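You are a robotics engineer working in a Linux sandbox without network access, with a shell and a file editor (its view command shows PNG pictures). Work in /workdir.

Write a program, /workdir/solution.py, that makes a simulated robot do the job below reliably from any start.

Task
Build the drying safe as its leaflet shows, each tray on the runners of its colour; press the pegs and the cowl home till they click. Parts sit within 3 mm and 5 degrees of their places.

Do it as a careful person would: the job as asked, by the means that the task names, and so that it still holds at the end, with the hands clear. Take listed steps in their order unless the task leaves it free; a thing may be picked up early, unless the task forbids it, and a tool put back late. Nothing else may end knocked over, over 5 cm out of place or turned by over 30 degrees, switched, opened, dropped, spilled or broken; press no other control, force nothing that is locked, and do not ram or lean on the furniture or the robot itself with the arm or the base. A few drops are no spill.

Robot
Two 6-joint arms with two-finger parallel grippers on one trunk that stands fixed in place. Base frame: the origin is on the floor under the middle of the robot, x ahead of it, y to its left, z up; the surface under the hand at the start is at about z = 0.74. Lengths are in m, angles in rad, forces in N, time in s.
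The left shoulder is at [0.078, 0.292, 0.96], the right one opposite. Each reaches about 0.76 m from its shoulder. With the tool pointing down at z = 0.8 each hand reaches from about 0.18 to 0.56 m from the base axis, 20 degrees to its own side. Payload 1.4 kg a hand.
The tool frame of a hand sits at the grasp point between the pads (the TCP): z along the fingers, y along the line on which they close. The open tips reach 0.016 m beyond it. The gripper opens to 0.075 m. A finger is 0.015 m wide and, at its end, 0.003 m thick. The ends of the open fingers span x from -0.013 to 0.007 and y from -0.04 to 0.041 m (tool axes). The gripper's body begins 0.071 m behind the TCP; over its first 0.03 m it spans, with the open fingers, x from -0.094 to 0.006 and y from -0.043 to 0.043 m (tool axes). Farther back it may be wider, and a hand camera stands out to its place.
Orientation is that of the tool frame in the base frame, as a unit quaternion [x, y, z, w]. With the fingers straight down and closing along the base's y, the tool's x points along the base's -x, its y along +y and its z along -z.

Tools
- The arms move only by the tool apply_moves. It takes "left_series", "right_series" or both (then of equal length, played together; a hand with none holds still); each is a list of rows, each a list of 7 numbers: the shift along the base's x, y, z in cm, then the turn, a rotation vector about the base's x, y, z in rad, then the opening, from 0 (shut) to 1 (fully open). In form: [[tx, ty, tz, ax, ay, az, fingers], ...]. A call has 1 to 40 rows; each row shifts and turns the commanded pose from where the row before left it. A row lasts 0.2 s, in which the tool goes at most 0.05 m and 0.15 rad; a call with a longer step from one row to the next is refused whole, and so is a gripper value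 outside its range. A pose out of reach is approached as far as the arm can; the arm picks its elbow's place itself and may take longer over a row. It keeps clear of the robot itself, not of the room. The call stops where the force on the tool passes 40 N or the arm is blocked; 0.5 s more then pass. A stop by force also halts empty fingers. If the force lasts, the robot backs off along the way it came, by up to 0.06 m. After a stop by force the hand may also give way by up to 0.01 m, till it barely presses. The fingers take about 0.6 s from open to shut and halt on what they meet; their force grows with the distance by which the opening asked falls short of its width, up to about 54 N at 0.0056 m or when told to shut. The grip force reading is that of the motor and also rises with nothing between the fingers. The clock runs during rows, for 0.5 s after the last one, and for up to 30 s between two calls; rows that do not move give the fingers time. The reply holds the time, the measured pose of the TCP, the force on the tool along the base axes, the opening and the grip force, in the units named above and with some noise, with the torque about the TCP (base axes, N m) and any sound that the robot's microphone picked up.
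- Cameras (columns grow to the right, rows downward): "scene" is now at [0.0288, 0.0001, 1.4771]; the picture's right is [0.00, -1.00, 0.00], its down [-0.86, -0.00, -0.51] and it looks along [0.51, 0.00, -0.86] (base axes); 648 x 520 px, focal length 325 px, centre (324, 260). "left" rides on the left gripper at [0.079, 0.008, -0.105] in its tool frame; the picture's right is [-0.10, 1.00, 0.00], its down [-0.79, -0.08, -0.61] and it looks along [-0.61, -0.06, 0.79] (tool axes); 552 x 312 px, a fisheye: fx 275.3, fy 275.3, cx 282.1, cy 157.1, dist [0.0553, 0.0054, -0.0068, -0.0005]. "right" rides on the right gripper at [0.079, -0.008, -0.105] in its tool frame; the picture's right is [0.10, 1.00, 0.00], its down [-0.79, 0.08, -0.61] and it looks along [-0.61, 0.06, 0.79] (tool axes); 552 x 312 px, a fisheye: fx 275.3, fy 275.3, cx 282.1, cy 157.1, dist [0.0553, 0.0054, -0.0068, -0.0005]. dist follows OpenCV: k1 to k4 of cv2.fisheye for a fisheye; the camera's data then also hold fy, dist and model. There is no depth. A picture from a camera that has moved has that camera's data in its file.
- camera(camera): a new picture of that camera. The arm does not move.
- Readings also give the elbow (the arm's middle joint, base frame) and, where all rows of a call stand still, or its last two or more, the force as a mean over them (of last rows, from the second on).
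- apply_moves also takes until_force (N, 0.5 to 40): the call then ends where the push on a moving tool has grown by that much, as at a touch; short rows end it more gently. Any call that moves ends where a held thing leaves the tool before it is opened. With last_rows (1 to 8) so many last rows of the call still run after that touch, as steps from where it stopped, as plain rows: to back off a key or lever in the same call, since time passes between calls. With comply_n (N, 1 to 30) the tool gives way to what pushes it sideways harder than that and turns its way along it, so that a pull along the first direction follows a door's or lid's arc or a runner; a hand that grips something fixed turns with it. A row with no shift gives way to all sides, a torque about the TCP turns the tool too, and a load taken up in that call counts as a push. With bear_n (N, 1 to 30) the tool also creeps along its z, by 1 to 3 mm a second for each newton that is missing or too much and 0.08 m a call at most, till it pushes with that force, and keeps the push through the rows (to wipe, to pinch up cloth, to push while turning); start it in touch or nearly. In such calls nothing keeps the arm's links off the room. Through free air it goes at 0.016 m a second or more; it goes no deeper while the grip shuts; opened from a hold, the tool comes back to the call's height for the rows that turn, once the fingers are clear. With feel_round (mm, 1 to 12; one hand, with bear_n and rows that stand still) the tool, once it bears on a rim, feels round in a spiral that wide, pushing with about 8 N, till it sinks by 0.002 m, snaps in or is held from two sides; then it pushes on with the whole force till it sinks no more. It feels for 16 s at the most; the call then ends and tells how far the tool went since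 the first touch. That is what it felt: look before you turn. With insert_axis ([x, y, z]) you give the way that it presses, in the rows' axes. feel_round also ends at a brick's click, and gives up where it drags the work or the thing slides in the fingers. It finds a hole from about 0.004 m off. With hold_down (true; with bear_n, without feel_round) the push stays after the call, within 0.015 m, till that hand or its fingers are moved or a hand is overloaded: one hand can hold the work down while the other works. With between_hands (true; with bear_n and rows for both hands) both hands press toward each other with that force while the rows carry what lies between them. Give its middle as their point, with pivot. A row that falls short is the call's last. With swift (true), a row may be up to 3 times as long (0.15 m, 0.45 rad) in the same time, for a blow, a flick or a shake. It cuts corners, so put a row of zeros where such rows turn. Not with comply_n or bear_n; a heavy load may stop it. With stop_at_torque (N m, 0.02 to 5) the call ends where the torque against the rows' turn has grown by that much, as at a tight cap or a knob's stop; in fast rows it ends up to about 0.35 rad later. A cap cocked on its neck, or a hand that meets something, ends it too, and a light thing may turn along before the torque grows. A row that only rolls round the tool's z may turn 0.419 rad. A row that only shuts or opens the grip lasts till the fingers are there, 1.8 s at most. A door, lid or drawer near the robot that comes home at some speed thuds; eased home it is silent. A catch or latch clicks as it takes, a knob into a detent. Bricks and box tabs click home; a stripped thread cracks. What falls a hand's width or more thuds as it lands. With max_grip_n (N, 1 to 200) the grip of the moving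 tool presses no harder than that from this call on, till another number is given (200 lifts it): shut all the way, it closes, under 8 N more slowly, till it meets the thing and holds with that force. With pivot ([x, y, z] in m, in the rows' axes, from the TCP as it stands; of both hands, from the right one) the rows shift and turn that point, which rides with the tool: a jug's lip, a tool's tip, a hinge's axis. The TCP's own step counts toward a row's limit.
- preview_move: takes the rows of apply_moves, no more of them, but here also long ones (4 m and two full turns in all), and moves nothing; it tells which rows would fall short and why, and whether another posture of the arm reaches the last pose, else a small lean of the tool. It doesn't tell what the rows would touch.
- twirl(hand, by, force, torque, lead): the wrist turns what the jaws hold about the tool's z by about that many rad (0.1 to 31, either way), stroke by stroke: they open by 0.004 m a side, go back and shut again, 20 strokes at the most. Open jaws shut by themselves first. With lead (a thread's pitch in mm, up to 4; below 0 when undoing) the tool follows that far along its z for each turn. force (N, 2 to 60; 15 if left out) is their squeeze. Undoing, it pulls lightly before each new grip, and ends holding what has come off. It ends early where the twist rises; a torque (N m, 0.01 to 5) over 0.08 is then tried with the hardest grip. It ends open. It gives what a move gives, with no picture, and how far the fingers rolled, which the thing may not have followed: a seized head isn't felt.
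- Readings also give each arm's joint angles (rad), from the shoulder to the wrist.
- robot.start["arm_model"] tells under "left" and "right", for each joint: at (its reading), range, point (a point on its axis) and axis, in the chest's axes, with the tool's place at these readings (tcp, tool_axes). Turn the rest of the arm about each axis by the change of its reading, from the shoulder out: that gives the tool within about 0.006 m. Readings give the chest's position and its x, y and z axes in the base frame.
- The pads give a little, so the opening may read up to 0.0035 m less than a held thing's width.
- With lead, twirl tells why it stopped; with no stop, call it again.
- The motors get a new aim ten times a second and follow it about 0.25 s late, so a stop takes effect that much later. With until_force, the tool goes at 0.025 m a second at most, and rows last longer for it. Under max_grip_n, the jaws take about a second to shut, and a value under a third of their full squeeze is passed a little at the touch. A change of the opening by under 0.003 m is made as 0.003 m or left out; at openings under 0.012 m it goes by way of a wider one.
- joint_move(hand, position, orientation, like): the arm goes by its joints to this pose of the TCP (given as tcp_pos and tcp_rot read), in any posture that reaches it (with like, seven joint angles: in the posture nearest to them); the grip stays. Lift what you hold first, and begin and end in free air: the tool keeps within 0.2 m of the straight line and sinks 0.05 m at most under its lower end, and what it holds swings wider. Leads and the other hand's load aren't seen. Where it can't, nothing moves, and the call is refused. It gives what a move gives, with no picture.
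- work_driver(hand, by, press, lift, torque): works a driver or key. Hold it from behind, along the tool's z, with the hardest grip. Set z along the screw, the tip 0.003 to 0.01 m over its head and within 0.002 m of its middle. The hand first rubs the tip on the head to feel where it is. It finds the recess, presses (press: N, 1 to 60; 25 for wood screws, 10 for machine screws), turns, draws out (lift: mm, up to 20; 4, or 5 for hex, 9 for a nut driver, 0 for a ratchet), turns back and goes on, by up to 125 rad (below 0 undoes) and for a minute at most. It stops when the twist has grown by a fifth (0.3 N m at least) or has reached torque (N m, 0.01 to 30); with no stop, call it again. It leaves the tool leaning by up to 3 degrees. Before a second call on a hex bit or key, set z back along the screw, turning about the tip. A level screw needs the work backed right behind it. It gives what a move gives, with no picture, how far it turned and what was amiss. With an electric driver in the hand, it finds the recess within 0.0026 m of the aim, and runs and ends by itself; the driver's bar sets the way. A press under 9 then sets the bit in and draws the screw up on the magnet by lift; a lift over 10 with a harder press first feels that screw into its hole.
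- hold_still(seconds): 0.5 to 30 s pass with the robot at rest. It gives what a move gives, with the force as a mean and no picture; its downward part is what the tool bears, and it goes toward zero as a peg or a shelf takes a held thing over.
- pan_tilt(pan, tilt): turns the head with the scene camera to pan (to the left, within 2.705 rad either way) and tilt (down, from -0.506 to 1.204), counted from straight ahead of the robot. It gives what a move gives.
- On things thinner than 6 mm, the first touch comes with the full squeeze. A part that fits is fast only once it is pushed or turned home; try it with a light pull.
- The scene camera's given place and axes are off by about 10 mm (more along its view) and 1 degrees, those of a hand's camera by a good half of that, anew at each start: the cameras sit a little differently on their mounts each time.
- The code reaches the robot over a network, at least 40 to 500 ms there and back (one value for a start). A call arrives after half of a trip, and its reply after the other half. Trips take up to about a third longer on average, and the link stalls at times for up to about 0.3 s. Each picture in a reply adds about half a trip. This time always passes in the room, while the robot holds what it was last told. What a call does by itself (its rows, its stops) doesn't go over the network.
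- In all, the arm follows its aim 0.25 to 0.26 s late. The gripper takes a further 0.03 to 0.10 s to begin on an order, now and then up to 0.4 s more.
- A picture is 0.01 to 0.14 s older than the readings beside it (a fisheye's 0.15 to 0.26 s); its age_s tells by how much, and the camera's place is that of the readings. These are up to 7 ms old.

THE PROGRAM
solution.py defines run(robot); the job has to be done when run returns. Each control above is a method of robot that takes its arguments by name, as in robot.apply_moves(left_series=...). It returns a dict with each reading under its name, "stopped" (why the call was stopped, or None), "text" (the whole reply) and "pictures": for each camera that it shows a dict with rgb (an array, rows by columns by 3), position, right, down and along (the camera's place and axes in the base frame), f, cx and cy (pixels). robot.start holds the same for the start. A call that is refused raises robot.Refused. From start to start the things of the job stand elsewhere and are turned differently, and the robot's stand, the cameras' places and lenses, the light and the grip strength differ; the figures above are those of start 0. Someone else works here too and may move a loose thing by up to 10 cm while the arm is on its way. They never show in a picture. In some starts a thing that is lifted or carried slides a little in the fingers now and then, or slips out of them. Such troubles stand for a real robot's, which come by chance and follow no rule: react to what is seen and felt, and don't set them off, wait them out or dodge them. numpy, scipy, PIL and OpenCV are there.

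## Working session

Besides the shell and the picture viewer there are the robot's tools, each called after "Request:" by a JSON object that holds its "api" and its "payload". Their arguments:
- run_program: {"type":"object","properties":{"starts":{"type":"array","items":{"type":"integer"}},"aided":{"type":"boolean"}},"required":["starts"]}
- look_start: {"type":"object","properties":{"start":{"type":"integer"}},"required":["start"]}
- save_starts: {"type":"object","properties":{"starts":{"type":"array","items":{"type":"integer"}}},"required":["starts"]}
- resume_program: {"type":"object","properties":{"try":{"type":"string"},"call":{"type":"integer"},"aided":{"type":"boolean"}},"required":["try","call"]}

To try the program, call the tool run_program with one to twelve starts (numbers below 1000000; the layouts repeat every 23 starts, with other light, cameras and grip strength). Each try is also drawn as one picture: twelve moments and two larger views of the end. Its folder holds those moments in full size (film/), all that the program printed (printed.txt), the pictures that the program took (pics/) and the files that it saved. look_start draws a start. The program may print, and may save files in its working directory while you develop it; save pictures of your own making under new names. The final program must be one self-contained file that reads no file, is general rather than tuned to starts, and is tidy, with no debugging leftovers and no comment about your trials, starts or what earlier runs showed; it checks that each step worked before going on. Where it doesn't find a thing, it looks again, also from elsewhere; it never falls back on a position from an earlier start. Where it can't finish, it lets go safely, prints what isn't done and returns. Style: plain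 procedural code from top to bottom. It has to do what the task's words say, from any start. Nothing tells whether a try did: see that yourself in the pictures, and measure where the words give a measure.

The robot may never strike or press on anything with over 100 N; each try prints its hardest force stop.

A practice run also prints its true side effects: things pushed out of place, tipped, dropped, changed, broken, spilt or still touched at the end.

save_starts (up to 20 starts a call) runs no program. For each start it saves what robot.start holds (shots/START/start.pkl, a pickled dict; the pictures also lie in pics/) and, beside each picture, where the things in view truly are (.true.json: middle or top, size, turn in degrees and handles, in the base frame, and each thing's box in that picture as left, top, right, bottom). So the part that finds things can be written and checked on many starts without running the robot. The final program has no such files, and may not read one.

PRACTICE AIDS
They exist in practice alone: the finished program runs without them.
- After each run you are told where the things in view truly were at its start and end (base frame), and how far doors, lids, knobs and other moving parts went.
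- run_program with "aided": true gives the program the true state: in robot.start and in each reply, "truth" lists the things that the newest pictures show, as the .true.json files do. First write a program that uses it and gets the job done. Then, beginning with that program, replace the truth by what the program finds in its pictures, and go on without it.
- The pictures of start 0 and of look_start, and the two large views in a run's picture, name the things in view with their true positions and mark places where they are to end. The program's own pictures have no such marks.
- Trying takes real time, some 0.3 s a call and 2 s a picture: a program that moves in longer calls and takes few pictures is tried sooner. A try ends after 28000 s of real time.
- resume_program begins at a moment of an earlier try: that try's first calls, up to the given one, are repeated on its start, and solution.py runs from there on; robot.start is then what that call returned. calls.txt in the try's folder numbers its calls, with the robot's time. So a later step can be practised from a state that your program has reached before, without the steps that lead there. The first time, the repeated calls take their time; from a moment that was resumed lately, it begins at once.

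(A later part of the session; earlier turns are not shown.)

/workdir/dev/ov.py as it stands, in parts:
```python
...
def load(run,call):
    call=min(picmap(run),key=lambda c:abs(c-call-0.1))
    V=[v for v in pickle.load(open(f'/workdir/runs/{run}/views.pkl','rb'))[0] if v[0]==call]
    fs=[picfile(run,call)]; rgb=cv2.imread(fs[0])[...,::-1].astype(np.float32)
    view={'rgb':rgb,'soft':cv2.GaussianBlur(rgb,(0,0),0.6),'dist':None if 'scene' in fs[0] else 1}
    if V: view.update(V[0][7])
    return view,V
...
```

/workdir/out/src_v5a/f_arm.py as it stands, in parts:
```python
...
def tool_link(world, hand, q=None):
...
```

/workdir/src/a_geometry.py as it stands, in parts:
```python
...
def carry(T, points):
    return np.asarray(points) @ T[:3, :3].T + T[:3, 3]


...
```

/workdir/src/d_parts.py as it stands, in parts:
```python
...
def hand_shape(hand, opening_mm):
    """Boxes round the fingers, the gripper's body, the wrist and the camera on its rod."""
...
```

```bash
cd /workdir; cat src/g_seeing.py; cat src/d_parts.py
```

```text
# ---------------------------------------------------------------- finding and measuring things

SEARCH_AREA = (0.27, 0.76, -0.47, 0.47)
LYING = spread([6, 6, 0], [0, 0, 4])
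SPOTTED = spread([10, 10, 0.2], [0.1, 0.1, 5])

# Logarithms of red / green, blue / green and brightness relative to the bench, with their spreads.
COLOURS = {"bench": ((0, 0, -0.1), (0.06, 0.05, 0.6)), "root": ((0.29, -0.19, -0.29), (0.08, 0.08, 0.25)),
           "leaf": ((-0.04, -0.35, -0.05), (0.07, 0.1, 0.3)), "flower": ((0.32, -0.68, 0.1), (0.07, 0.18, 0.35)),
           "red": ((0.71, -0.16, -0.1), (0.14, 0.07, 0.35)), "white": ((0.17, -0.14, 0.7), (0.06, 0.06, 0.25)),
           "pine": ((0.33, -0.38, 0), (0.05, 0.07, 0.3)), "walnut": ((0.26, -0.2, -0.1), (0.07, 0.07, 0.3)),
           "steel": ((0.16, -0.1, 0.15), (0.05, 0.04, 0.35))}


def lattice(xs, ys):
    return np.array([(x, y) for x in xs for y in ys], float)


def border(x, y):
    return np.vstack([lattice(np.linspace(-x, x, 6), (-y, y)), lattice((-x, x), np.linspace(-y, y, 6)[1:-1])])


def pattern(world, name):
    """How a thing looks from above: groups of points (mm) with their height, colour and weight; and its symmetry."""
    if name.endswith("tray"):
        colour = name.split()[0]
        return [(border(55.5, 51.5), 12, colour, 0.45), (lattice(range(-35, 36, 14), [0]), 22, colour, 0.25),
                (border(72, 68), 6, "bench", 0.3)], 180
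    if name == "frame":
        return [(lattice(range(-60, 21, 20), (-25, 0, 25)), 13, "pine", 0.4), (border(100, 100), 0, "bench", 0.3),
                (lattice(range(-45, 46, 15), (-51, 51)), 84, "flower", 0.3)], 180
    if name == "roof":
        return [(np.vstack([border(72, 72), border(45, 45)]), 8, "red", 0.7), (border(90, 90), 4, "red", -0.4),
                (border(90, 90), 4, "bench", 0.3)], 90
    if name == "stand":
        slots = np.array([world["values"][screen][1, 3] / MM for screen in children(world, name)] or STAND_SLOTS)
        top = STAND_FLOOR + SCREEN_HEIGHT - 2
        return [(lattice(range(-54, 55, 18), slots), top, "white", 0.8), (border(80, 100), 0, "bench", 0.3),
                (lattice(range(-54, 55, 27), np.r_[slots - 12, slots + 12]), top, "white", -0.5),
                (lattice((-70, 70), slots), top, "white", -0.2)], 180 if np.allclose(slots, -slots[::-1], atol=5) else 360
    if name == "block":
        return [(lattice((-13, 0, 13), range(-36, 37, 12)), 20, "walnut", 0.55), (border(37, 60), 10, "bench", 0.45)], 180
    if name == "cowl":
        around = np.c_[np.cos(np.arange(12) * 30 * DEG), np.sin(np.arange(12) * 30 * DEG)]
        return [(np.vstack([6 * around[::2], 15 * around]), 22, "steel", 0.55), (36 * around, 15, "bench", 0.45)], 0
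    return [], 0


def snap(world, camera):
    view = read_picture(world["robot"].camera(camera=camera)["pictures"][camera])
    view["camera"] = camera
    if camera in HANDS:
        view["hidden"] = finger_mask(view, camera, world["values"][camera + " mount"], world["arms"][camera]["opening"])
    return view


def camera_link(world, view):
    if view["camera"] in HANDS:
        return chain(tool_link(world, view["camera"]), linked(world, view["camera"] + " mount"))
    return chain(fixed(world, view["given"]), linked(world, "scene"))


def tones_at(view, camera, xs, ys, z):
    """Log colours that a picture shows on a level grid, and where it shows the grid at all."""
    points = carry(inv(camera), np.stack([*np.meshgrid(xs, ys, indexing="ij"), np.full((len(xs), len(ys)), z)], -1))
    pixels = project(view, points)
    shown = within(view["rgb"], pixels) & (points[..., 2] > 0.02)
    if "hidden" in view:
        shown &= sample(view["hidden"].astype(np.float32), pixels) < 0.5
    r, g, b = np.moveaxis(np.log(sample(view["soft"], pixels) + 6), -1, 0)
    return np.stack([r - g, b - g, (r + g + b) / 3], -1), shown


def spot(world, view, name, area=SEARCH_AREA):
    """The likeliest places of a thing on the bench by its colours, best first, each with a score up to 1."""
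    cell, rim = 3 * MM, 50
    xs, ys = (np.arange(low - rim * cell, high + rim * cell, cell) for low, high in (area[:2], area[2:]))
    camera = camera_link(world, view)[0]
    tones, shown = tones_at(view, camera, xs, ys, BENCH)
    if shown.sum() < 300:
        return []
    blue = (tones[..., 1] - tones[..., 0])[shown]
    bench = np.median(tones[shown][blue >= 0.6 * max(np.percentile(blue, 92), 0)], 0)
    groups, symmetry = pattern(world, name)
    maps = []
    for _, z, colour, weight in groups:
        tones, shown = tones_at(view, camera, xs, ys, BENCH + z * MM)
        mean, width = COLOURS[colour]
        likeness = np.exp(-0.35 * (((tones - bench - mean) / width) ** 2).sum(-1))
        maps.append(weight * np.where(shown, likeness, 0.15).astype(np.float32))
    yaws = np.arange(-symmetry / 2, symmetry / 2, 5) * DEG if symmetry else np.zeros(1)
    nx, ny = len(xs) - 2 * rim, len(ys) - 2 * rim
    scores = np.zeros((len(yaws), nx, ny), np.float32)
    for score, yaw in zip(scores, yaws):
        for (points, *_), likeness in zip(groups, maps):
            for i, j in np.rint(points @ turn((0, 0, yaw))[:2, :2].T * MM / cell).astype(int) + rim:
                score += likeness[i:i + nx, j:j + ny] / len(points)
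    best, places = scores.max(0), []
    grid = np.stack(np.meshgrid(xs[rim:rim + nx], ys[rim:rim + ny], indexing="ij"), -1)
    for other in children(world, None):
        if other != name:
            size = np.abs(bounds(shape_of(world, other))[1][:, :2]).max()
            best[norm(grid - pose_of(world, other)[:2, 3], axis=-1) < size + 0.01] -= 1 if other == "frame" else 0.2
    while len(places) < 3 and best.max() > 0.35:
        i, j = np.unravel_index(best.argmax(), best.shape)
        places.append((float(best[i, j]), flat(*grid[i, j], BENCH, yaws[scores[:, i, j].argmax()])))
        best[norm(grid - grid[i, j], axis=-1) < 0.03] = 0
    return places


def measure(world, view, link, part, slack, others, shown=np.ones(6)):
    """Fits a part near a link to a picture, in the six directions that are marked as shown.
    Returns the step to it, that step's covariance, the fit's quality and the number of edge points in view."""
    cov = (3 * doubt(world, link) + slack + spread(0.4, 0.2)) * np.outer(shown, shown) + spread(0.01, 0.01)
    found = fit(view, part, link[0], cov, others)
    if found is None:
        return np.zeros(6), np.eye(6), 0.0, 0
    step, noise = gap(link[0], found["pose"]) * shown, inv(found["info"] * np.outer(shown, shown) + 4 * np.eye(6))
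    step += noise @ (np.linalg.solve(cov, step) * shown)
    stretch = np.r_[inv(link[0])[:3, 3], 0, 0, 0] * 0.5 * MM / norm(np.ptp(part["points"], axis=0))
    noise = noise * (0.3 + found["count"] / 400) + np.outer(stretch, stretch) + spread(0.08, 0.03)
    return step, noise, found["quality"], found["count"]


def slacks_of(world, name):
    """How a thing may have shifted unseen: on the bench, in its holder or between the fingers. A second, wider allowance
    is for one that may have slid far or fallen askew."""
    holder, kind, T = holder_of(world, name), kind_of(name), world["values"][name]
    if name == "frame":
        return [np.zeros((6, 6))]
    if holder in HANDS:
        slide = recast(spread([2.5, 0.2, 2.5], [0.4, 3, 0.4]), T)
        return [slide, 12 * slide]
    if holder is None:
        slack, askew = recast(LYING, pose(rotation=T[:3, :3])), spread(6, [5, 5, 4])
    elif kind == "tray":
        slack, askew = spread([2, 1, 0.2], [0.1, 0.1, 0.5]), spread([6, 1, 3], [1, 5, 1])
    else:
        slack, askew = spread(1, 0.5), spread([1.5, 1.5, 3], 10 if kind == "peg" else 4)
    return [slack, askew] if name in world["fallen"] and (holder or kind != "cowl") else [slack]


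def see(world, view, name, least=0.38):
    """Measures a thing in a picture. Returns the weight of the evidence; 0 if it doesn't show near where it is believed to be."""
    part, riders = shape_of(world, name), children(world, name) if name in ("stand", "block") else []
    for rider in riders:
        part = joined(part, shape_of(world, rider), world["values"][rider][:3, 3])
    to_camera = backward(camera_link(world, view))
    link = chain(to_camera, link_of(world, name))
    others = [(other, to_camera[0] @ place) for other, place in surroundings(world, [name, view["camera"], *riders])]
    others = [(other, T) for other, T in others if norm(np.cross(T[:3, 3], unit(link[0][:3, 3]))) < 0.25]
    edge_on = name.endswith("screen") and abs(unit(inv(link[0])[:3, 3])[1]) < 0.2
    shown = np.array([0, 1, 0, 1, 0, 1] if edge_on else [1, 1, 1, 1, 1, len(part["low"]) > 0])
    slack, *wider = slacks_of(world, name)
    step, noise, quality, count = measure(world, view, link, part, slack, others, shown)
    if wider and quality < 0.58:
        second = measure(world, view, link, part, wider[0], others, shown)
        if second[2] - 0.08 > quality:
            step, noise, quality, slack = second[0], second[1], second[2] - 0.08, wider[0]
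    if quality < least:
        return 0.0
    if surprise(world, link, step, noise) > 25:
        loosen(world, name, 4 * slack * np.outer(shown, shown))
    if surprise(world, link, step, noise) > 25 and view["camera"] in HANDS:
        loosen(world, view["camera"] + " wander", 3 * WANDER)
    learn(world, link, step, noise)
    return (quality - 0.25) * np.sqrt(count)


def calibrate_mount(world, hand):
    """Learns from the outline of the open fingers how the hand's camera sits."""
    view = snap(world, hand)
    del view["hidden"]
    link = backward(linked(world, hand + " mount"))
    step, noise, quality, _ = measure(world, view, link, finger_shape(hand, world["arms"][hand]["opening"]), 0, ())
    if quality > 0.45:
        learn(world, link, step, noise + spread(0.1, 0.1))
    return quality > 0.45


def watch(world, hand, point, yaw, distance=0.22, slope=35):
    """Brings a hand's camera to look at a point in the direction yaw and down by slope (degrees), or nearly so."""
    options = [(abs(dy) / 15 + abs(ds) / 10 + abs(dd) / 0.03, yaw + dy, slope + ds, distance + dd)
               for dy in (0, 15, -15, 30, -30, 50, -50) for ds in (0, -10, 10, -20) for dd in (0, 0.03, 0.07)]
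    for _, way, down, far in sorted(options):
        T = tool_pose((0, 0, 0), way, 66 - down)
        sight = np.r_[np.cos(down * DEG) * np.array([np.cos(way * DEG), np.sin(way * DEG)]), -np.sin(down * DEG)]
        T = shifted(T, point - far * sight - carry(T, MOUNTS[hand][:3, 3]))
        if down > 5 and strain(world, hand, T) < 0.15 and \
                clearance(world, hand, T, world["arms"][hand]["opening"]) > 0.025 and travel(world, hand, T):
            return True
    return False


def bearing(world, hand, point):
    """The direction from a hand's shoulder to a point, in degrees."""
    way = point - world["arms"][hand]["points"][0]
    return np.arctan2(way[1], way[0]) / DEG


def hand_for(world, name):
    """The hand on whose side of the frame a thing is."""
    return "left" if pose_of(world, name)[1, 3] > pose_of(world, "frame")[1, 3] else "right"


def grounded(world, name, T):
    """T shifted so that a part in that pose touches the bench, with its middle where T's origin was."""
    points = carry(T, shape_of(world, name)["points"])
    return shifted(T, np.r_[T[:2, 3] - points[:, :2].mean(0), BENCH - points[:, 2].min()])


def likely_poses(world, view, name):
    """Other poses that a thing on the bench may have: wherever its colours show near its last place; for a tray, which is
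    nearly square, both ways round; for a fallen cowl also toppled."""
    before = world["values"][name]
    x, y = before[:2, 3]
    poses = [T for _, T in spot(world, view, name, (x - 0.15, x + 0.15, y - 0.15, y + 0.15))]
    if kind_of(name) == "tray":
        poses += [T @ flat(0, 0, 0, 90 * DEG) for T in [before, *poses]]
    elif name == "cowl" and name in world["fallen"]:
        poses += [grounded(world, name, T @ flat(0, 0, 0, yaw * DEG) @ pose(rotation=turn((0, tilt * DEG, 0))))
                  for T in poses[:2] for tilt in COWL_TILTS for yaw in range(0, 360, 30)]
    return [facing(T, yaw_of(before), pattern(world, name)[1]) for T in poses]


def recognise(world, view, name):
    """Measures a thing on the bench at its last pose, or at another that fits the picture clearly better.
    Tells whether the thing showed."""
    guesses = [suppose(world, name, T, recast(SPOTTED, pose(rotation=T[:3, :3]))) for T in likely_poses(world, view, name)]
    best = 1.15 * see(world, view, name)
    for guess in guesses:
        evidence = see(guess, view, name, least=0.45)
        if evidence > best:
            world.update(guess)
            best = evidence
    return best > 0


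def facing(T, yaw, symmetry):
    """Of the poses that look like T, the one whose yaw is nearest to this one; symmetry is in degrees, 0 if round."""
    off = (yaw - yaw_of(T) + np.pi) % (2 * np.pi) - np.pi
    return T @ flat(0, 0, 0, np.round(off / (symmetry * DEG)) * symmetry * DEG if symmetry else off)


def inspect(world, name):
    """Looks at a thing on the bench from close by, from one side after another, till it shows at the place looked at."""
    hand = hand_for(world, name)
    for aside in (0, 25, -15):
        before = pose_of(world, name)
        point = carry(before, (0, 0, 0.05 if name == "stand" else 0.01))
        if watch(world, hand, point, bearing(world, hand, point) - HANDS[hand] * aside, 0.25 if name == "stand" else 0.21):
            if recognise(world, snap(world, hand), name) and norm(gap(before, pose_of(world, name))[:3]) < 0.025:
                return True
    return False


def overviews(world):
    """Pictures of the bench: from the head with the hands out of the way, then from the hands."""
    for hand in HANDS:
        park(world, hand)
    yield snap(world, "scene")
    for x in (0.55, 0.38):
        for y in (0.3, 0.1, -0.15, -0.33):
            hand, point = "left" if y > 0 else "right", np.array([x, y, BENCH])
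            if watch(world, hand, point, bearing(world, hand, point), 0.33, 45):
                yield snap(world, hand)
                park(world, hand)


def find(world, name):
    """Makes sure where a thing on the bench is: looks where it was last, then searches the whole bench."""
    if name in world["things"] and inspect(world, name):
        return True
    tried = []
    for view in overviews(world):
        for score, T in spot(world, view, name):
            if score > 0.5 and all(norm(T[:2, 3] - place) > 0.02 for place in tried):
                tried.append(T[:2, 3])
                enter(world, name, T)
                if inspect(world, name):
                    return True
    return False


def enter(world, name, T):
    """Notes a thing that has been spotted on the bench, and what it carries when it is first seen."""
    first = name not in world["things"]
    put(world, name, None, T if first else facing(T, yaw_of(pose_of(world, name)), pattern(world, name)[1]), SPOTTED)
    if first and name == "stand":
        for number, y in enumerate(STAND_SLOTS, 1):
            put(world, f"{number}. screen", name, flat(0, y * MM, STAND_FLOOR * MM), spread([1.5, 0.4, 0.3], [0.6, 0.2, 0.4]))
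    if first and name == "block":
        for number, y in enumerate((-24, 24), 1):
            put(world, f"{number}. peg", name, flat(0, y * MM, 2 * MM), spread(0.4, 0.7))


# ---------------------------------------------------------------- the kit and the hand, in mm

BENCH = 0.74
RUNNERS = (23.7, 53.8, 83.8)
BASE_TOP, POST_TOP, GROOVE, CORNER = 13.2, 113.9, 66.1, 67.5
SCREEN_HEIGHT, ROOF_TOP, COLLAR_TOP, PEG_SHAFT = 99.0, 7.8, 23.8, 20.0
STAND_SLOTS, STAND_FLOOR = (54, 18, -18, -54), 10.0
SIDES = (1, -1)


def frame_shape():
    boxes, dowels, holes = [(-82.8, 82.8, -82.8, 82.8, 0, BASE_TOP, 0)], [], []
    for sx in SIDES:
        for sy in SIDES:
            for x0, x1, y0, y1 in ((60.1, 75, 60.1, 75), (55.1, 62.6, 55.1, 62.6), (55.1, 60.1, 69.6, 75),
                                   (69.6, 75, 55.1, 60.1)):
                boxes.append((sx * x0, sx * x1, sy * y0, sy * y1, BASE_TOP, POST_TOP, 0))
            if sx == sy:
                holes.append((sx * CORNER, sy * CORNER, POST_TOP, 4.1))
            else:
                dowels.append((sx * CORNER, sy * CORNER, [(POST_TOP, 3.8), (POST_TOP + 9.2, 3.8), (POST_TOP + 11.7, 2.3)], 0))
    for paint, z in enumerate(RUNNERS, 1):
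        for s in SIDES:
            boxes += [(-59.8, 59.8, s * 45.1, s * 55.1, z - 4.7, z, paint),
                      (-55.1, 55.1, s * 55.1, s * 60.1, z - 4.7, z + 7, paint),
                      (59.8, 61.8, s * 45.1, s * 55.1, z - 4.7, z + 7, paint)]
    return shape(boxes, dowels, holes)


def tray_shape():
    boxes = [(-58, 58, -54, 54, 0, 0.3, 2), (-39.7, 39.7, -5.8, 5.8, 0.3, 23, 1)]
    for s in SIDES:
        boxes += [(-58, 58, s * 49.1, s * 54, 0, 12.8, 1), (s * 53.1, s * 58, -54, 54, 0, 12.8, 1)]
    return shape(boxes)


def screen_shape():
    boxes = [(-59, 59, -3, 3, 0, 11.8, 1), (-59, 59, -3, 3, SCREEN_HEIGHT - 11.8, SCREEN_HEIGHT, 1)]
    return shape(boxes + [(s * 48.1, s * 59, -3, 3, 0, SCREEN_HEIGHT, 1) for s in SIDES])


def stand_shape():
    ends = [75] + [y + s * 3.6 for y in STAND_SLOTS for s in SIDES] + [-75]
    combs = [(s * 27.3, s * 42.7, y0, y1, STAND_FLOOR, 36, 1) for s in SIDES for y0, y1 in zip(ends[::2], ends[1::2])]
    return shape([(-45, 45, -75, 75, 0, STAND_FLOOR, 1)] + combs)


def roof_shape():
    spigot = (0, 0, [(ROOF_TOP, 18), (COLLAR_TOP, 18), (COLLAR_TOP + 0.01, 13.9), (34, 13.9)], 2)
    holes = [(a * CORNER, b * CORNER, ROOF_TOP, 4.2) for a in SIDES for b in SIDES] + [(0, 0, 34, 10.8)]
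    return shape([(-80, 80, -80, 80, 0, ROOF_TOP, 1)], [spigot], holes)


SHAPES = {
    "frame": frame_shape(), "tray": tray_shape(), "screen": screen_shape(), "stand": stand_shape(), "roof": roof_shape(),
    "block": shape([(-20, 20, -42.5, 42.5, 0, 22, 1)]),
    "peg": shape(lathes=[(0, 0, [(0, 2.5), (1.3, 3.45), (PEG_SHAFT - 0.01, 3.45), (PEG_SHAFT, 7.7), (33, 7.7), (36, 5.4)], 1)], step=1.5),
    "cowl": shape(lathes=[(0, 0, [(0, 18.5), (12, 18.5), (17.29, 18.5), (17.3, 21), (19.9, 21), (30.5, 0.1)], 1)],
                  holes=[(0, 0, -0.3, 15.3)], step=1.5),
}
# The height of the cowl's brim, and the tilts (degrees) at which the cowl rests on its side or on its cone.
COWL_BRIM, COWL_TILTS = 18.6, (82, 153)

MOUNTS = {"left": pose(np.array([79.13, 7.88, -105.41]) * MM, turn(np.array([-28.42, -31.37, 91.78]) * DEG)),
          "right": pose(np.array([79.2, -7.73, -104.04]) * MM, turn(np.array([-30.56, -27.7, 81.1]) * DEG))}
HANDS = {"left": 1, "right": -1}
FULL_OPENING = 0.075
FINGER_TIP = [(6.5, 7.3, -11.1), (6, 5.6, 0), (6.2, 2.6, 16), (6.2, 0, 16), (-5.4, 0, 16.1), (-22.1, 0, -5)]
FINGERS = ([(-40, 24.7, -65.8), (4, 24.7, -66.1), (5.9, 23.6, -49.5), *FINGER_TIP, (-35.2, 0, -29)],
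           [(-40, 25.4, -60.6), (5.9, 25.4, -60.5), (6.5, 25, -52.9), *FINGER_TIP, (-45.1, 0, -40)])
RACK = [(4, -11, -61.3), (4, -33, -61.3)]


def on_finger(points, side, opening):
    """Tool-frame places, in m, of points given in mm from the pad of the finger on this side."""
    return (np.array(points, float) * MM + [0, opening / 2, 0]) * [1, side, 1]


def finger_shape(hand, opening):
    """The outlines of a hand's fingers as its own camera sees them."""
    side = HANDS[hand]
    lines = [on_finger(FINGERS[0], side, opening), on_finger(RACK, side, opening), on_finger(FINGERS[1], -side, opening)]
    points, along = [], []
    for line in lines:
        for a, b in zip(line[:-1], line[1:]):
            n = max(2, int(norm(b - a) / MM))
            points.append(a + (np.arange(n)[:, None] + 0.5) / n * (b - a))
            along.append(np.tile(unit(b - a), (n, 1)))
    points = np.vstack(points)
    return {"low": [], "lathes": [], "points": points, "along": np.vstack(along), "out": 0 * points}


def finger_mask(view, hand, mount, opening):
    """The pixels of a hand camera that its own gripper covers."""
    side = HANDS[hand]
    back = [(6.3, 0, 16), (6.3, 2.6, 16), (6.3, 7.3, -11), (6.3, 24, -50), (6.3, 25, -66), (6.3, 0, -66)]
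    faces = [on_finger([(4, 25, -61), (4, -37, -61), (4, -37, -85), (4, 25, -85)], side, opening),
             on_finger([(4, 42, -70), (4, -42, -70), (4, -42, -95), (4, 42, -95)], 1, 0)]
    for s, finger in zip((side, -side), FINGERS):
        faces += [on_finger(finger + [(-55, 0, -55)], s, opening), on_finger(back, s, opening)]
    mask = np.zeros(view["rgb"].shape[:2], np.uint8)
    for face in faces:
        rim = np.vstack([np.linspace(a, b, 6) for a, b in zip(face, np.roll(face, 1, 0))])
        cv2.fillPoly(mask, [np.round(project(view, carry(inv(mount), rim))).astype(np.int32)], 1)
    return cv2.dilate(mask, np.ones((5, 5), np.uint8)) > 0


@functools.lru_cache(maxsize=None)
def hand_shape(hand, opening_mm):
    """Boxes round the fingers, the gripper's body, the wrist and the camera on its rod."""
    half, y = opening_mm / 2, 8 * HANDS[hand]
    boxes = [(-94, 6, -43, 43, -101, -62, 0), (-80, -8, -36, 36, -205, -101, 0),
             (66, 104, y - 14, y + 14, -132, -96, 0), (-8, 66, y - 8, y + 8, -145, -112, 0)]
    for s in SIDES:
        for far, thick, z0, z1 in ((-12, 4.2, 8, 16), (-18, 5.6, 0, 8), (-26, 7.3, -11, 0), (-35, 13, -24, -11),
                                   (-44, 19, -37, -24), (-55, 25, -62, -37)):
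            boxes.append((far, 6.3, s * half, s * (half + thick), z0, z1, 0))
    return shape(boxes, step=7.0)
```

```bash
cd /workdir; cat dev/hooks.py dev/x3.py dev/lq.sh; dev/lq.sh 033_start56 STEP 120 | cut -c1-200 | tail -90
```

```text
# ======== development hooks ========
import pickle, time, os
np.set_printoptions(precision=1, suppress=True, linewidth=200)
DEV = {"calls": 0, "log": open("log.txt", "w"), "views": [], "t0": time.time(), "clock": 0, "truth": None, "moves": [], "depth": 0}
def L(*a): print(f"[{DEV['calls']}|{DEV['clock']:.0f}]", "  " * DEV["depth"], *a, file=DEV["log"], flush=True)
def mmdeg(s): return (np.asarray(s) * np.r_[[1e3] * 3, [1 / DEG] * 3]).round(1)
class Spy:
    def __init__(s, r): s.r = r; s.start = r.start; s.Refused = r.Refused
    def __getattr__(s, n):
        f = getattr(s.r, n)
        def g(**k):
            DEV["calls"] += 1
            try: r = f(**k)
            except Exception as e: L("REFUSED", n, e); raise
            DEV["clock"] = r.get("clock", DEV["clock"]); DEV["truth"] = r.get("truth") or DEV["truth"]
            if n != "camera":
                DEV["reply"] = r
                extra = [x for x in r["text"].split("\n") if not x.startswith(("left_", "right_", "chest", "head", "clock", "left joints", "right joints", "stops so far"))]
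                if extra: L("TEXT", extra)
            return r
        return g
def wrap(name, after=None, before=None):
    f = globals()[name]
    def g(*a, **k):
        if before: before(*a, **k)
        DEV["depth"] += bool(before); r = f(*a, **k); DEV["depth"] -= bool(before)
        if after: after(r, *a, **k)
        return r
    globals()[name] = g
def _snap(r, world, camera): r["call"] = DEV["calls"]
def _measure(r, world, view, link, part, slack, others, shown=None): DEV["m"] = (r, link[0], surprise(world, link, r[0], r[1]), part)
def _see(r, world, view, name, least=0):
    (step, noise, q, _), T, chi, part = DEV["m"]
    L("see", view["camera"][0], name, "OK" if r else "NO", f"q{q:.2f} e{r:.1f} chi{chi:.0f}", mmdeg(step), "sd", mmdeg(np.sqrt(np.diag(noise))).clip(0, 99))
    DEV["views"].append((view["call"], view["camera"], name, T, nudge(T, step), q, r, {k: view[k] for k in ("f", "cx", "cy", "dist")}, children(world, name) if name in ("stand", "block") else None))
def _follow(r, world, hand, paths, stride, free=True, **k):
    arm = world["arms"][hand]; A, B = forward(arm, paths[-1][-1])[0], forward(arm, arm["q"])[0]; S = forward(arm, paths[0][0])[0]
    e = np.r_[B[:3, 3] - A[:3, 3], turn_vector(B[:3, :3] @ A[:3, :3].T)]
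    L("move", hand[0], "" if r else "STOPPED", (A[:3, 3] * 1e3).round(), "by", (A[:3, 3] - S[:3, 3]) * 1e3, "err", mmdeg(e), "F", arm["force"], f"op{arm['opening']*1e3:.1f}")
    DEV["moves"].append((hand, paths[0][0], paths[-1][-1], arm["q"], arm["aim"], arm["lag"], free))
def _off(world, name, local): return mmdeg(gap(local, on_site(world, name)))
wrap("snap", _snap); wrap("measure", _measure); wrap("see", _see); wrap("follow", _follow)
wrap("calibrate_mount", lambda r, world, hand: L("mount", hand, r, round(DEV["m"][0][2], 2), mmdeg(gap(MOUNTS[hand], world["values"][hand + " mount"]))))
wrap("plan_grip", lambda r, world, hand, name, *a, **k: L("plan", hand, name, r and ((r[0][:3, 3] * 1e3), "pitch", round(np.degrees(np.arccos(-r[0][2, 2]))), "yaw", round(np.degrees(np.arctan2(-r[0][0, 1], r[0][1, 1]))))))
wrap("plan_turn", lambda r, world, hand, name: L("plan_turn", hand, "axis", pose_of(world, name)[:3, 2].round(2).tolist(), "at", pose_of(world, name)[:3, 3] * 1e3, r and ("tool z", (pose_of(world, name) @ r[0])[:3, 2].round(2).tolist(), "to", r[1][:3, 3] * 1e3, "tilt", round(np.degrees(np.arccos(r[1][2, 2]))))))
wrap("align", lambda r, world, hand, name, local, *a: L("=align", r, _off(world, name, local), round(misfit(world, name, local), 1)), lambda *a: L("align"))
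wrap("advance", lambda r, world, hand, name, local, *a: L("=advance", round(r * 1e3, 1), _off(world, name, local)))
wrap("observe", lambda r, world, name, *a: L("=observe", r, name, mmdeg(gap(pose(), on_site(world, name))), "sd", (np.sqrt(np.diag(doubt(world, relative(world, name, site_of(world, name))))) * np.r_[[1e3] * 3, [57] * 3]).round(2).tolist()))
wrap("spot", lambda r, world, view, name, *a: L("spot", view["camera"], name, [(round(s, 2), *(T[:2, 3] * 1e3).round().tolist(), round(yaw_of(T) / DEG)) for s, T in r]))
for _n in ("travel", "watch", "rise", "line"): wrap(_n, lambda r, *a, _n=_n, **k: None if r else L(_n, "FAILED"))
for _n in ("recognise", "find", "take", "grasp", "let_go", "set_grip", "lose", "set_down", "move_aside", "turn_up", "is_seated"): wrap(_n, lambda r, world, *a, _n=_n, **k: r is None or L("=" + _n, r), lambda world, *a, _n=_n, **k: L(_n, *[x for x in a if isinstance(x, (str, float, int))]))
wrap("push", lambda r, world, hand, point, force, stride: L("push", r, force, "F", world["arms"][hand]["force"], "tcp", pose_of(world, hand)[:3, 3] * 1e3, "pitch", round(np.degrees(np.arccos(-pose_of(world, hand)[2, 2])), 1), f"op{world['arms'][hand]['opening']*1e3:.1f}"))
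for _n in ("lower_in", "slide_in"): wrap(_n, lambda r, world, *a, _n=_n, **k: L("=" + _n, r), lambda world, *a, _n=_n, **k: L(_n))
def save(world, tag):
    pickle.dump(({k: v for k, v in world.items() if k != "robot"}, DEV["calls"]), open(f"ck_{tag}.pkl".replace(" ", "_"), "wb"))
def run(robot):
    spy = Spy(robot)
    try:
        if RESUME:
            world, DEV["calls"] = pickle.loads(RESUME); world["robot"] = spy
            world.setdefault("fallen", set()); world.setdefault("clicked", False)
        else: world = set_up(spy); world["done"] = []
        titles = ["survey", *PLACES]
        for title in titles[len(world["done"]):]:
            if title == STOP: break
            save(world, title); L("#### STEP", title, f"real {time.time() - DEV['t0']:.0f}s cpu {time.process_time():.0f}s"); DEV["step"] = title
            if not (survey(world) if title == "survey" else fill(world, title)): break
            world["done"].append(title)
        clear_hands(world)
        print("Not done:", titles[len(world["done"]):])
        save(world, "end"); L("END", len(world["done"]), f"real {time.time() - DEV['t0']:.0f}s cpu {time.process_time():.0f}s")
    finally:
        pickle.dump((DEV["views"], DEV["moves"]), open("views.pkl", "wb"))

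_fill = fill
def fill(world, place):
    if place == "cowl": put(world, "cowl", None, flat(0.636, 0.204, BENCH), SPOTTED)
    return _fill(world, place)
#!/bin/bash
# lq.sh RUN [from-regex] [n]: log without rejected guesses and grip lines
grep -A2000 "${2:-STEP}" /workdir/runs/$1/log.txt | grep -v "set_grip\|see . cowl NO" | cut -c1-${W:-160} | head -${3:-60}
[477|818]      see l cowl OK q0.44 e3.9 chi17 [-0.6  0.7  1.7  0.3  1.3  0. ] sd [ 0.8  0.4  0.6  0.4  0.4 33.6]
[478|819]      move l  [590. 251. 768.] by [ 1.6 -0.  -0.7] err [-1.3 -0.5 -1.2  0.3  0.1 -0. ] F [-1.3 -0.3  1.5] op64.2
[479|821]      move l  [590. 251. 768.] by [1.3 0.5 1.2] err [ 0.9  0.5  0.7 -0.  -0.1 -0.1] F [-1.   0.8  0.9] op64.2
[479|821]      grasp left cowl
[481|825]        move l  [592. 251. 805.] by [ 0.1 -0.2 36.2] err [-0.2 -0.7 -1.7  0.   0.2 -0. ] F [-0.1  0.1  0.3] op39.6
[482|825]        see l cowl OK q0.57 e5.4 chi1 [-0.4  0.3  0.5  1.1  1.3  0. ] sd [ 0.8  0.4  0.6  0.4  0.3 28.6]
[482|825]      =grasp True
[482|825]    =take True
[482|825]    set_down left cowl
[483|832]      move l  [430. 167. 795.] by [-162.   -83.3   -7.8] err [ 1.9  0.6 -3.  -0.4 -0.3  0.2] F [-0.2 -0.1 -0.7] op39.6
[483|832]      align
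[484|833]        move l  [430. 168. 789.] by [-1.6 -0.5 -2.8] err [-0.1 -0.5 -0.7 -0.3 -0.   0.1] F [ 1.1  0.  -0.4] op39.6
[485|833]        see l cowl OK q0.49 e3.9 chi68 [ 2.4 -0.8 -2.5  0.1 -1.9  0. ] sd [ 0.8  0.4  0.6  0.4  0.4 28.4]
[485|833]        =observe True cowl [ 435.8  174.5  798.1   12.7 -142.8   31.5] sd [2.23, 2.32, 1.6, 0.41, 0.38, 1.05]
[485|833]      =align True [-0.3 -0.1  0.7  0.6 -0.   0. ] 0.7
[486|836]      move l  [430. 168. 757.] by [  0.    0.5 -31.5] err [-2.1  0.1  1.2 -0.2  0.3 -0. ] F [-1.2  0.2 -0.3] op39.6
[486|836]      let_go left cowl
[488|840]        move l  [428. 168. 794.] by [ 0.1 -0.1 36.1] err [-0.1  0.3  1.5 -0.1  0.   0. ] F [ 1.1  0.  -0.5] op49.6
[488|840]  find cowl
[489|845]    move l  [380. 171. 838.] by [-48.1   2.9  42.5] err [ 0.8 -0.8  3.3  0.1 -0.1  0.1] F [ 0.9  0.4 -0.8] op49.6
[490|845]    recognise cowl
[490|845]      spot left cowl [(0.66, 436.0, 169.0, 0), (0.47, 403.0, 172.0, 0), (0.47, 538.0, 172.0, 0)]
[490|845]      see l cowl OK q0.55 e6.6 chi6 [ 7.6  1.7  2.1  3.3 -3.4  0. ] sd [ 1.8  0.1  0.5  0.4  0.4 35. ]
[490|845]      see l cowl OK q0.55 e6.6 chi19 [ 3.1  5.3  0.3 -8.3  0.3  0. ] sd [ 1.   1.4  0.8  0.4  0.4 35.3]
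[490|845]      see l cowl OK q0.55 e6.6 chi12 [-22.4   2.6 -10.5   3.2  -3.4   0. ] sd [ 1.6  0.1  0.6  0.4  0.4 35. ]
[490|845]      see l cowl OK q0.55 e6.5 chi26 [-15.2 -23.4  -5.   -8.6   0.5   0. ] sd [ 0.9  1.2  0.8  0.4  0.4 35.1]
[490|845]    =recognise True
[490|845]  =find True
[490|845]  turn_up cowl
[490|845]    plan_turn left axis [-0.35, -0.29, -0.89] at [431.4 174.5 767.3] ('tool z', [0.54, 0.45, -0.71], 'to', array([438.9, 177.5, 758.7]), 'tilt', 83)
[490|845]    take left cowl
[492|864]      move l  [418. 156. 808.] by [ 37.5 -14.7 -33. ] err [-1.8  0.3 -2.  -0.2  0.5 -0.4] F [-0.6  1.4 -1.1] op63.6
[493|864]      see l cowl OK q0.62 e6.3 chi11 [ 2.6 -2.2  0.1  0.4 -1.4  0. ] sd [ 1.1  0.8  0.2  0.3  0.3 29. ]
[494|866]      move l  [417. 154. 785.] by [  0.9  -1.7 -21.2] err [ 0.6 -0.5  0.2 -0.3 -0.2  0.3] F [-0.8  1.4  0.7] op63.6
[495|866]      see l cowl OK q0.54 e5.3 chi5 [ 0.8 -0.9  0.3 -0.5 -0.6  0. ] sd [ 1.   0.7  0.3  0.3  0.3 30.2]
[496|868]      move l  [417. 154. 763.] by [ -1.    0.1 -22.6] err [ 0.1  0.2 -0.3 -0.3 -0.1 -0.1] F [ 0.5  0.2 -0.4] op63.6
[497|868]      see l cowl OK q0.56 e5.8 chi4 [ 0.1 -0.   0.2 -0.1 -0.7  0. ] sd [ 0.9  0.6  0.5  0.3  0.3 31. ]
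[498|869]      move l  [417. 154. 762.] by [ 0.  -0.2 -0.1] err [-0.1  0.5 -0.3 -0.1 -0.   0.1] F [-0.1  1.2  0. ] op63.6
[498|869]      grasp left cowl
[500|873]        move l  [417. 155. 798.] by [ 0.2  0.  36.2] err [-0.5  1.2 -1.2  0.3  0.5  0.1] F [ 0.5 -0.2 -1.2] op39.6
[501|873]        see l cowl OK q0.66 e6.1 chi0 [ 0.5 -0.2  0.   0.1  0.3  0. ] sd [ 0.9  0.7  0.5  0.2  0.3 26.3]
[501|873]      =grasp True
[501|873]    =take True
[501|873]    set_down left cowl
[502|880]      move l  [429. 164. 801.] by [11.8  8.6  4.3] err [-1.   1.7 -2.8  0.6  0.2 -0.2] F [-1.1 -0.9 -0.2] op39.6
[502|880]      align
[503|881]        move l  [429. 165. 795.] by [ 1.1 -1.5 -3.5] err [ 1.   1.6 -0.4  0.2 -0.3 -0.1] F [-1.7  0.2 -0.5] op39.6
[504|883]        move l  [429. 165. 795.] by [-1.  -1.6  0.4] err [-3.  -0.2 -1.3  0.   0.4 -0.3] F [-1.  -0.3 -0.3] op39.6
[505|884]        move l  [429. 165. 795.] by [2.9 0.2 1.3] err [ 0.1  0.4 -0.   0.   0.1  0.1] F [-1.8  0.2  0.2] op39.6
[506|884]        see l cowl OK q0.54 e4.3 chi0 [ 0.4 -0.4  0.2 -0.1 -0.   0. ] sd [ 0.9  0.7  0.5  0.3  0.3 26.2]
[506|884]        =observe True cowl [439.  177.9 788.9   0.1 -89.   64.7] sd [1.72, 1.94, 2.37, 0.38, 0.37, 1.0]
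[506|884]      =align True [ 0.3  0.1 -0.3  0.1 -0.1 -0.1] 0.9
[507|887]      move l  [429. 165. 763.] by [ -0.1  -0.3 -32.2] err [ 0.5 -0.5  3.8 -0.3  0.1 -0. ] F [3.  0.6 3.1] op39.6
[507|887]      let_go left cowl
[509|891]        move l  [429. 164. 800.] by [ 0.  -0.1 36.1] err [-0.5 -0.2 -0.1 -0.   0.1  0.1] F [ 0.6 -0.5 -0.3] op49.6
[509|891]  find cowl
[510|896]    move l  [382. 171. 837.] by [-46.7   7.4  36.7] err [ 1.5 -0.8  2.4 -0.2 -0.   0.2] F [ 1.6 -1.1  0.3] op49.6
[511|896]    recognise cowl
[511|896]      spot left cowl [(0.79, 454.0, 159.0, 0), (0.5, 430.0, 177.0, 0), (0.47, 535.0, 174.0, 0)]
[511|896]      see l cowl OK q0.61 e6.9 chi21 [-4.3 -6.3 -1.1  2.6 -1.   0. ] sd [ 1.6  0.4  0.9  0.4  0.4 31.6]
[511|896]      see l cowl OK q0.61 e6.9 chi11 [11.6 10.9 13.1  8.2 -9.5  0. ] sd [ 1.6  0.2  1.3  0.4  0.4 31.6]
[511|896]      see l cowl OK q0.61 e6.9 chi15 [  5.1  13.5   5.1 -16.    6.2   0. ] sd [ 1.5  1.2  0.6  0.4  0.4 31.5]
[511|896]      see l cowl OK q0.45 e3.9 chi26 [ -9.  -17.6   7.9 -20.4   8.3   0. ] sd [ 1.5  1.   0.7  0.5  0.5 31.7]
[511|896]    =recognise True
[511|896]  =find True
[511|896]  turn_up cowl
[511|896]    plan_turn left axis [-0.73, -0.67, 0.14] at [439.7 176.4 759.6] ('tool z', [0.53, 0.49, -0.69], 'to', array([430. , 170. , 740.3]), 'tilt', 0)
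[511|896]    take left cowl
[513|912]      move l  [414. 146. 813.] by [ 30.9 -24.5 -27.3] err [-3.8 -0.2 -2.6 -0.  -0.   0.1] F [-0.4  0.2  1.1] op63.6
[514|912]      see l cowl OK q0.66 e7.7 chi5 [-1.8 -2.7 -0.6  0.4 -0.1  0. ] sd [ 1.1  1.   0.6  0.3  0.3 31.3]
[515|914]      move l  [417. 144. 790.] by [  7.2  -1.6 -19.8] err [-0.9 -3.7  0.1 -0.2 -0.4 -0.3] F [-0.3  0.2 -0.2] op63.6
[516|916]      move l  [417. 144. 790.] by [ 0.8  3.8 -0.1] err [-0.2  0.6  0.7  0.1  0.   0.1] F [-0.2 -1.1 -0.5] op63.6
[517|916]      see l cowl OK q0.65 e7.4 chi9 [ 0.4  0.1 -1.5  0.4 -0.2  0. ] sd [ 1.   0.9  0.6  0.3  0.3 31.2]
[518|917]      move l  [418. 145. 768.] by [  1.    0.4 -22.5] err [ 0.9  0.   4.1 -0.2 -0.5  0. ] F [-2.1  0.5  3.5] op63.4
[519|919]      move l  [418. 145. 768.] by [-1.1 -0.  -4.1] err [ 0.5 -1.   4.5  0.4 -0.1  0.2] F [-1.6  2.5  6. ] op63.2
[520|920]      move l  [418. 145. 768.] by [-0.5  1.  -4.5] err [ 0.8 -0.2  4.6  0.5 -0.4  0.2] F [-2.2  0.7  8.2] op63.2
[521|922]      move l  [418. 145. 768.] by [-0.8  0.2 -4.7] err [ 0.8 -0.1  4.6  0.5 -0.7  0.2] F [-3.9  0.5  9.5] op63.2
[522|923]      move l  [418. 145. 768.] by [-0.9  0.1 -4.6] err [ 0.8 -0.1  4.8  0.4 -0.7  0.2] F [-2.9  0.2  8.1] op63.2
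[523|924]      move l  [418. 145. 768.] by [-0.8  0.1 -4.8] err [ 0.7 -0.1  4.5  0.5 -0.8  0.2] F [-4.   1.4 10.6] op63.2
[524|926]      move l  [419. 145. 809.] by [ 0.2  0.1 36.2] err [-1.1  1.5 -7.3  0.4  0.4 -0. ] F [ 0.5 -1.1 -1.4] op63.6
[524|926]    =take False
[524|926]  find cowl
[525|934]    move l  [388. 166. 837.] by [-30.3  19.8  35. ] err [ 2.5 -0.4  0.3 -0.2 -0.2 -0.7] F [ 0.6 -0.4  0.7] op63.6
[526|934]    recognise cowl
[526|934]      spot left cowl [(0.82, 453.0, 165.0, 0), (0.48, 429.0, 183.0, 0), (0.48, 531.0, 189.0, 0)]
[526|934]      see l cowl OK q0.60 e6.6 chi3 [ 0.7 -0.2 -1.5  0.3 -0.3  0. ] sd [ 1.6  0.4  0.9  0.4  0.4 31.5]
[526|934]      see l cowl OK q0.60 e6.6 chi12 [ 13.   11.1  14.5   7.8 -10.2   0. ] sd [ 1.6  0.2  1.2  0.4  0.4 31.5]
[526|934]      see l cowl OK q0.60 e6.6 chi15 [  6.4  14.8   5.6 -15.5   6.5   0. ] sd [ 1.5  1.1  0.6  0.4  0.4 31.6]
[526|934]      see l cowl OK q0.60 e6.6 chi9 [ -7.9  -7.1   2.7   7.8 -10.2   0. ] sd [ 1.4  0.2  1.1  0.4  0.4 31.5]
[526|934]      see l cowl OK q0.60 e6.6 chi15 [ -5.2 -12.5   9.2 -15.5   6.4   0. ] sd [ 1.4  0.9  0.6  0.4  0.4 31.6]
```

```bash
cd /workdir/dev; export OMP_NUM_THREADS=1; python ov.py 2 560 033_start56:514 033_start56:517; ls ../runs/033_start56 ../runs/033_start56/film
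```

```text
../runs/033_start56:
calls.txt
ck_cowl.pkl
ck_end.pkl
film
film.png
log.txt
pics
printed.txt
solution.py
views.pkl

../runs/033_start56/film:
00_774s.png
01_816s.png
02_816s.png
03_860s.png
04_905s.png
05_953s.png
06_953s.png
07_1007s.png
08_1061s.png
09_1119s.png
10_1119s.png
11_1119s.png
```

View /workdir/out/a.png

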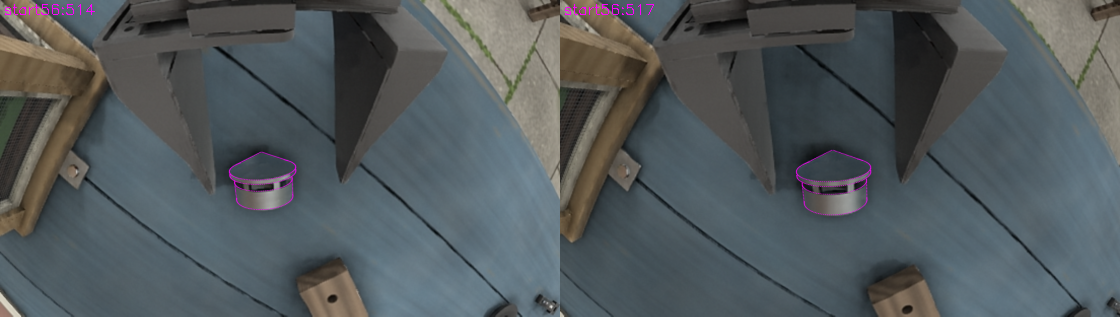

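```bash
cd /workdir; python - <<'E'
from PIL import Image
a=Image.open('runs/033_start56/film/05_953s.png'); print(a.size)
E
grep -n "^51[7-9]\|^52[0-4]" runs/033_start56/calls.txt | cut -c1-220
```

```text
(640, 400)
517:517 915.6 s camera
518:518 917.4 s apply_moves
519:519 918.8 s apply_moves
520:520 920.2 s apply_moves
521:521 921.6 s apply_moves
522:522 923.0 s apply_moves
523:523 924.3 s apply_moves
524:524 926.3 s apply_moves
```

View /workdir/runs/033_start56/film/05_953s.png

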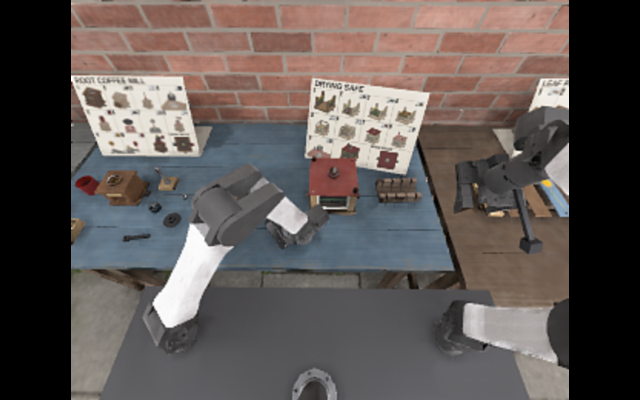

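```bash
cd /workdir; export OMP_NUM_THREADS=1; cat > /tmp/t.py <<'E'
import pickle,glob,sys
exec(''.join(open(f).read() for f in sorted(glob.glob('/workdir/src/*.py'))))
np.set_printoptions(precision=2,suppress=True,linewidth=200)
world,_=pickle.load(open('runs/033_start56/ck_end.pkl','rb'))
views,moves=pickle.load(open('runs/033_start56/views.pkl','rb'))
for h,q0,q1,q,aim,lag,free in moves:
    T=tool_link(world,h,q)[0]
    if T[2,3]<0.78:
        P=carry(T,hand_shape(h,64)['points']); i=P[:,2].argmin()
        print(h,(T[:3,3]*1e3).round(),'roll',round(np.degrees(np.arcsin(T[2,1]))),'z',T[:3,2],'low',round(P[i,2]*1e3,1),hand_shape(h,64)['points'][i]*1e3)
E
python /tmp/t.py
```

```text
left [584. 258. 762.] roll 0 z [ 0.57 -0.38 -0.73] low 746.0 [  6.3 -34.1  16. ]
left [584. 257. 760.] roll 0 z [ 0.56 -0.38 -0.73] low 744.1 [  6.3 -34.1  16. ]
left [584. 257. 758.] roll 0 z [ 0.56 -0.37 -0.74] low 742.1 [  6.3 -34.1  16. ]
left [586. 258. 760.] roll 0 z [ 0.56 -0.38 -0.73] low 744.0 [  6.3 -34.1  16. ]
left [425. 176. 763.] roll 0 z [-0.31 -0.25 -0.92] low 743.5 [-12.  -34.1  16. ]
left [415. 168. 760.] roll 0 z [ 0.53  0.47 -0.7 ] low 743.6 [ 6.3 34.1 16. ]
left [415. 168. 759.] roll 0 z [ 0.53  0.47 -0.7 ] low 743.4 [ 6.3 34.1 16. ]
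left [426. 172. 771.] roll 0 z [-0.33 -0.27 -0.9 ] low 751.8 [-12.  -34.1  16. ]
left [422. 159. 773.] roll 0 z [ 0.53  0.49 -0.69] low 747.3 [-94.   -39.42 -62.  ]
left [421. 158. 773.] roll -1 z [ 0.53  0.5  -0.69] low 747.2 [-94.    39.42 -62.  ]
left [422. 159. 773.] roll -1 z [ 0.53  0.5  -0.69] low 747.0 [-94.    39.42 -62.  ]
left [422. 159. 773.] roll 0 z [ 0.53  0.5  -0.68] low 746.5 [-94.    39.42 -62.  ]
left [422. 159. 773.] roll 0 z [ 0.53  0.5  -0.68] low 746.9 [-94.    39.42 -62.  ]
left [422. 159. 773.] roll 0 z [ 0.54  0.5  -0.68] low 746.4 [-94.    39.42 -62.  ]
left [422. 157. 772.] roll 0 z [ 0.53  0.49 -0.69] low 747.2 [-94.   -39.42 -62.  ]
left [422. 157. 772.] roll 0 z [ 0.53  0.49 -0.69] low 747.1 [-94.   -39.42 -62.  ]
left [422. 157. 772.] roll 0 z [ 0.53  0.49 -0.69] low 747.0 [-94.   -39.42 -62.  ]
left [422. 157. 772.] roll 0 z [ 0.53  0.49 -0.69] low 747.0 [-94.   -39.42 -62.  ]
left [422. 156. 772.] roll 0 z [ 0.53  0.49 -0.69] low 746.8 [-94.   -39.42 -62.  ]
left [422. 157. 772.] roll 0 z [ 0.53  0.49 -0.69] low 746.7 [-94.    39.42 -62.  ]
left [419. 158. 773.] roll -1 z [ 0.53  0.5  -0.69] low 747.2 [-94.    39.42 -62.  ]
left [421. 158. 773.] roll -1 z [ 0.53  0.5  -0.69] low 747.1 [-94.    39.42 -62.  ]
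left [421. 157. 773.] roll -1 z [ 0.53  0.5  -0.69] low 746.8 [-94.    39.42 -62.  ]
left [421. 158. 773.] roll 0 z [ 0.53  0.5  -0.69] low 746.8 [-94.    39.42 -62.  ]
left [420. 158. 773.] roll 0 z [ 0.53  0.5  -0.68] low 746.7 [-94.    39.42 -62.  ]
left [421. 158. 773.] roll 0 z [ 0.53  0.5  -0.68] low 746.6 [-94.    39.42 -62.  ]
left [420. 157. 772.] roll 0 z [ 0.53  0.49 -0.69] low 747.3 [-94.    39.42 -62.  ]
left [421. 158. 772.] roll 0 z [ 0.53  0.49 -0.69] low 747.3 [-94.    39.42 -62.  ]
left [420. 157. 773.] roll -1 z [ 0.53  0.5  -0.69] low 747.0 [-94.    39.42 -62.  ]
left [421. 159. 773.] roll -1 z [ 0.53  0.5  -0.69] low 746.6 [-94.    39.42 -62.  ]
left [421. 158. 773.] roll 0 z [ 0.53  0.5  -0.69] low 746.8 [-94.    39.42 -62.  ]
left [421. 159. 773.] roll -1 z [ 0.53  0.5  -0.69] low 746.5 [-94.    39.42 -62.  ]
left [421. 157. 772.] roll 0 z [ 0.53  0.49 -0.69] low 747.4 [-94.    39.42 -62.  ]
left [421. 157. 773.] roll -1 z [ 0.53  0.5  -0.69] low 746.9 [-94.    39.42 -62.  ]
left [422. 157. 773.] roll 0 z [ 0.53  0.5  -0.68] low 746.8 [-94.    39.42 -62.  ]
left [422. 158. 773.] roll -1 z [ 0.53  0.5  -0.68] low 746.6 [-94.    39.42 -62.  ]
left [421. 157. 773.] roll 0 z [ 0.53  0.5  -0.69] low 746.9 [-94.    39.42 -62.  ]
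left [422. 158. 773.] roll 0 z [ 0.54  0.49 -0.68] low 746.4 [-94.    39.42 -62.  ]
left [421. 158. 773.] roll 0 z [ 0.53  0.49 -0.69] low 747.4 [-94.    39.42 -62.  ]
left [421. 158. 773.] roll 0 z [ 0.53  0.49 -0.69] low 747.4 [-94.    39.42 -62.  ]
left [421. 158. 773.] roll 0 z [ 0.53  0.49 -0.69] low 747.3 [-94.    39.42 -62.  ]
left [422. 158. 773.] roll 0 z [ 0.53  0.5  -0.69] low 746.9 [-94.    39.42 -62.  ]
left [421. 158. 773.] roll 0 z [ 0.53  0.5  -0.69] low 747.0 [-94.    39.42 -62.  ]
left [422. 158. 773.] roll -1 z [ 0.53  0.5  -0.69] low 746.5 [-94.    39.42 -62.  ]
```

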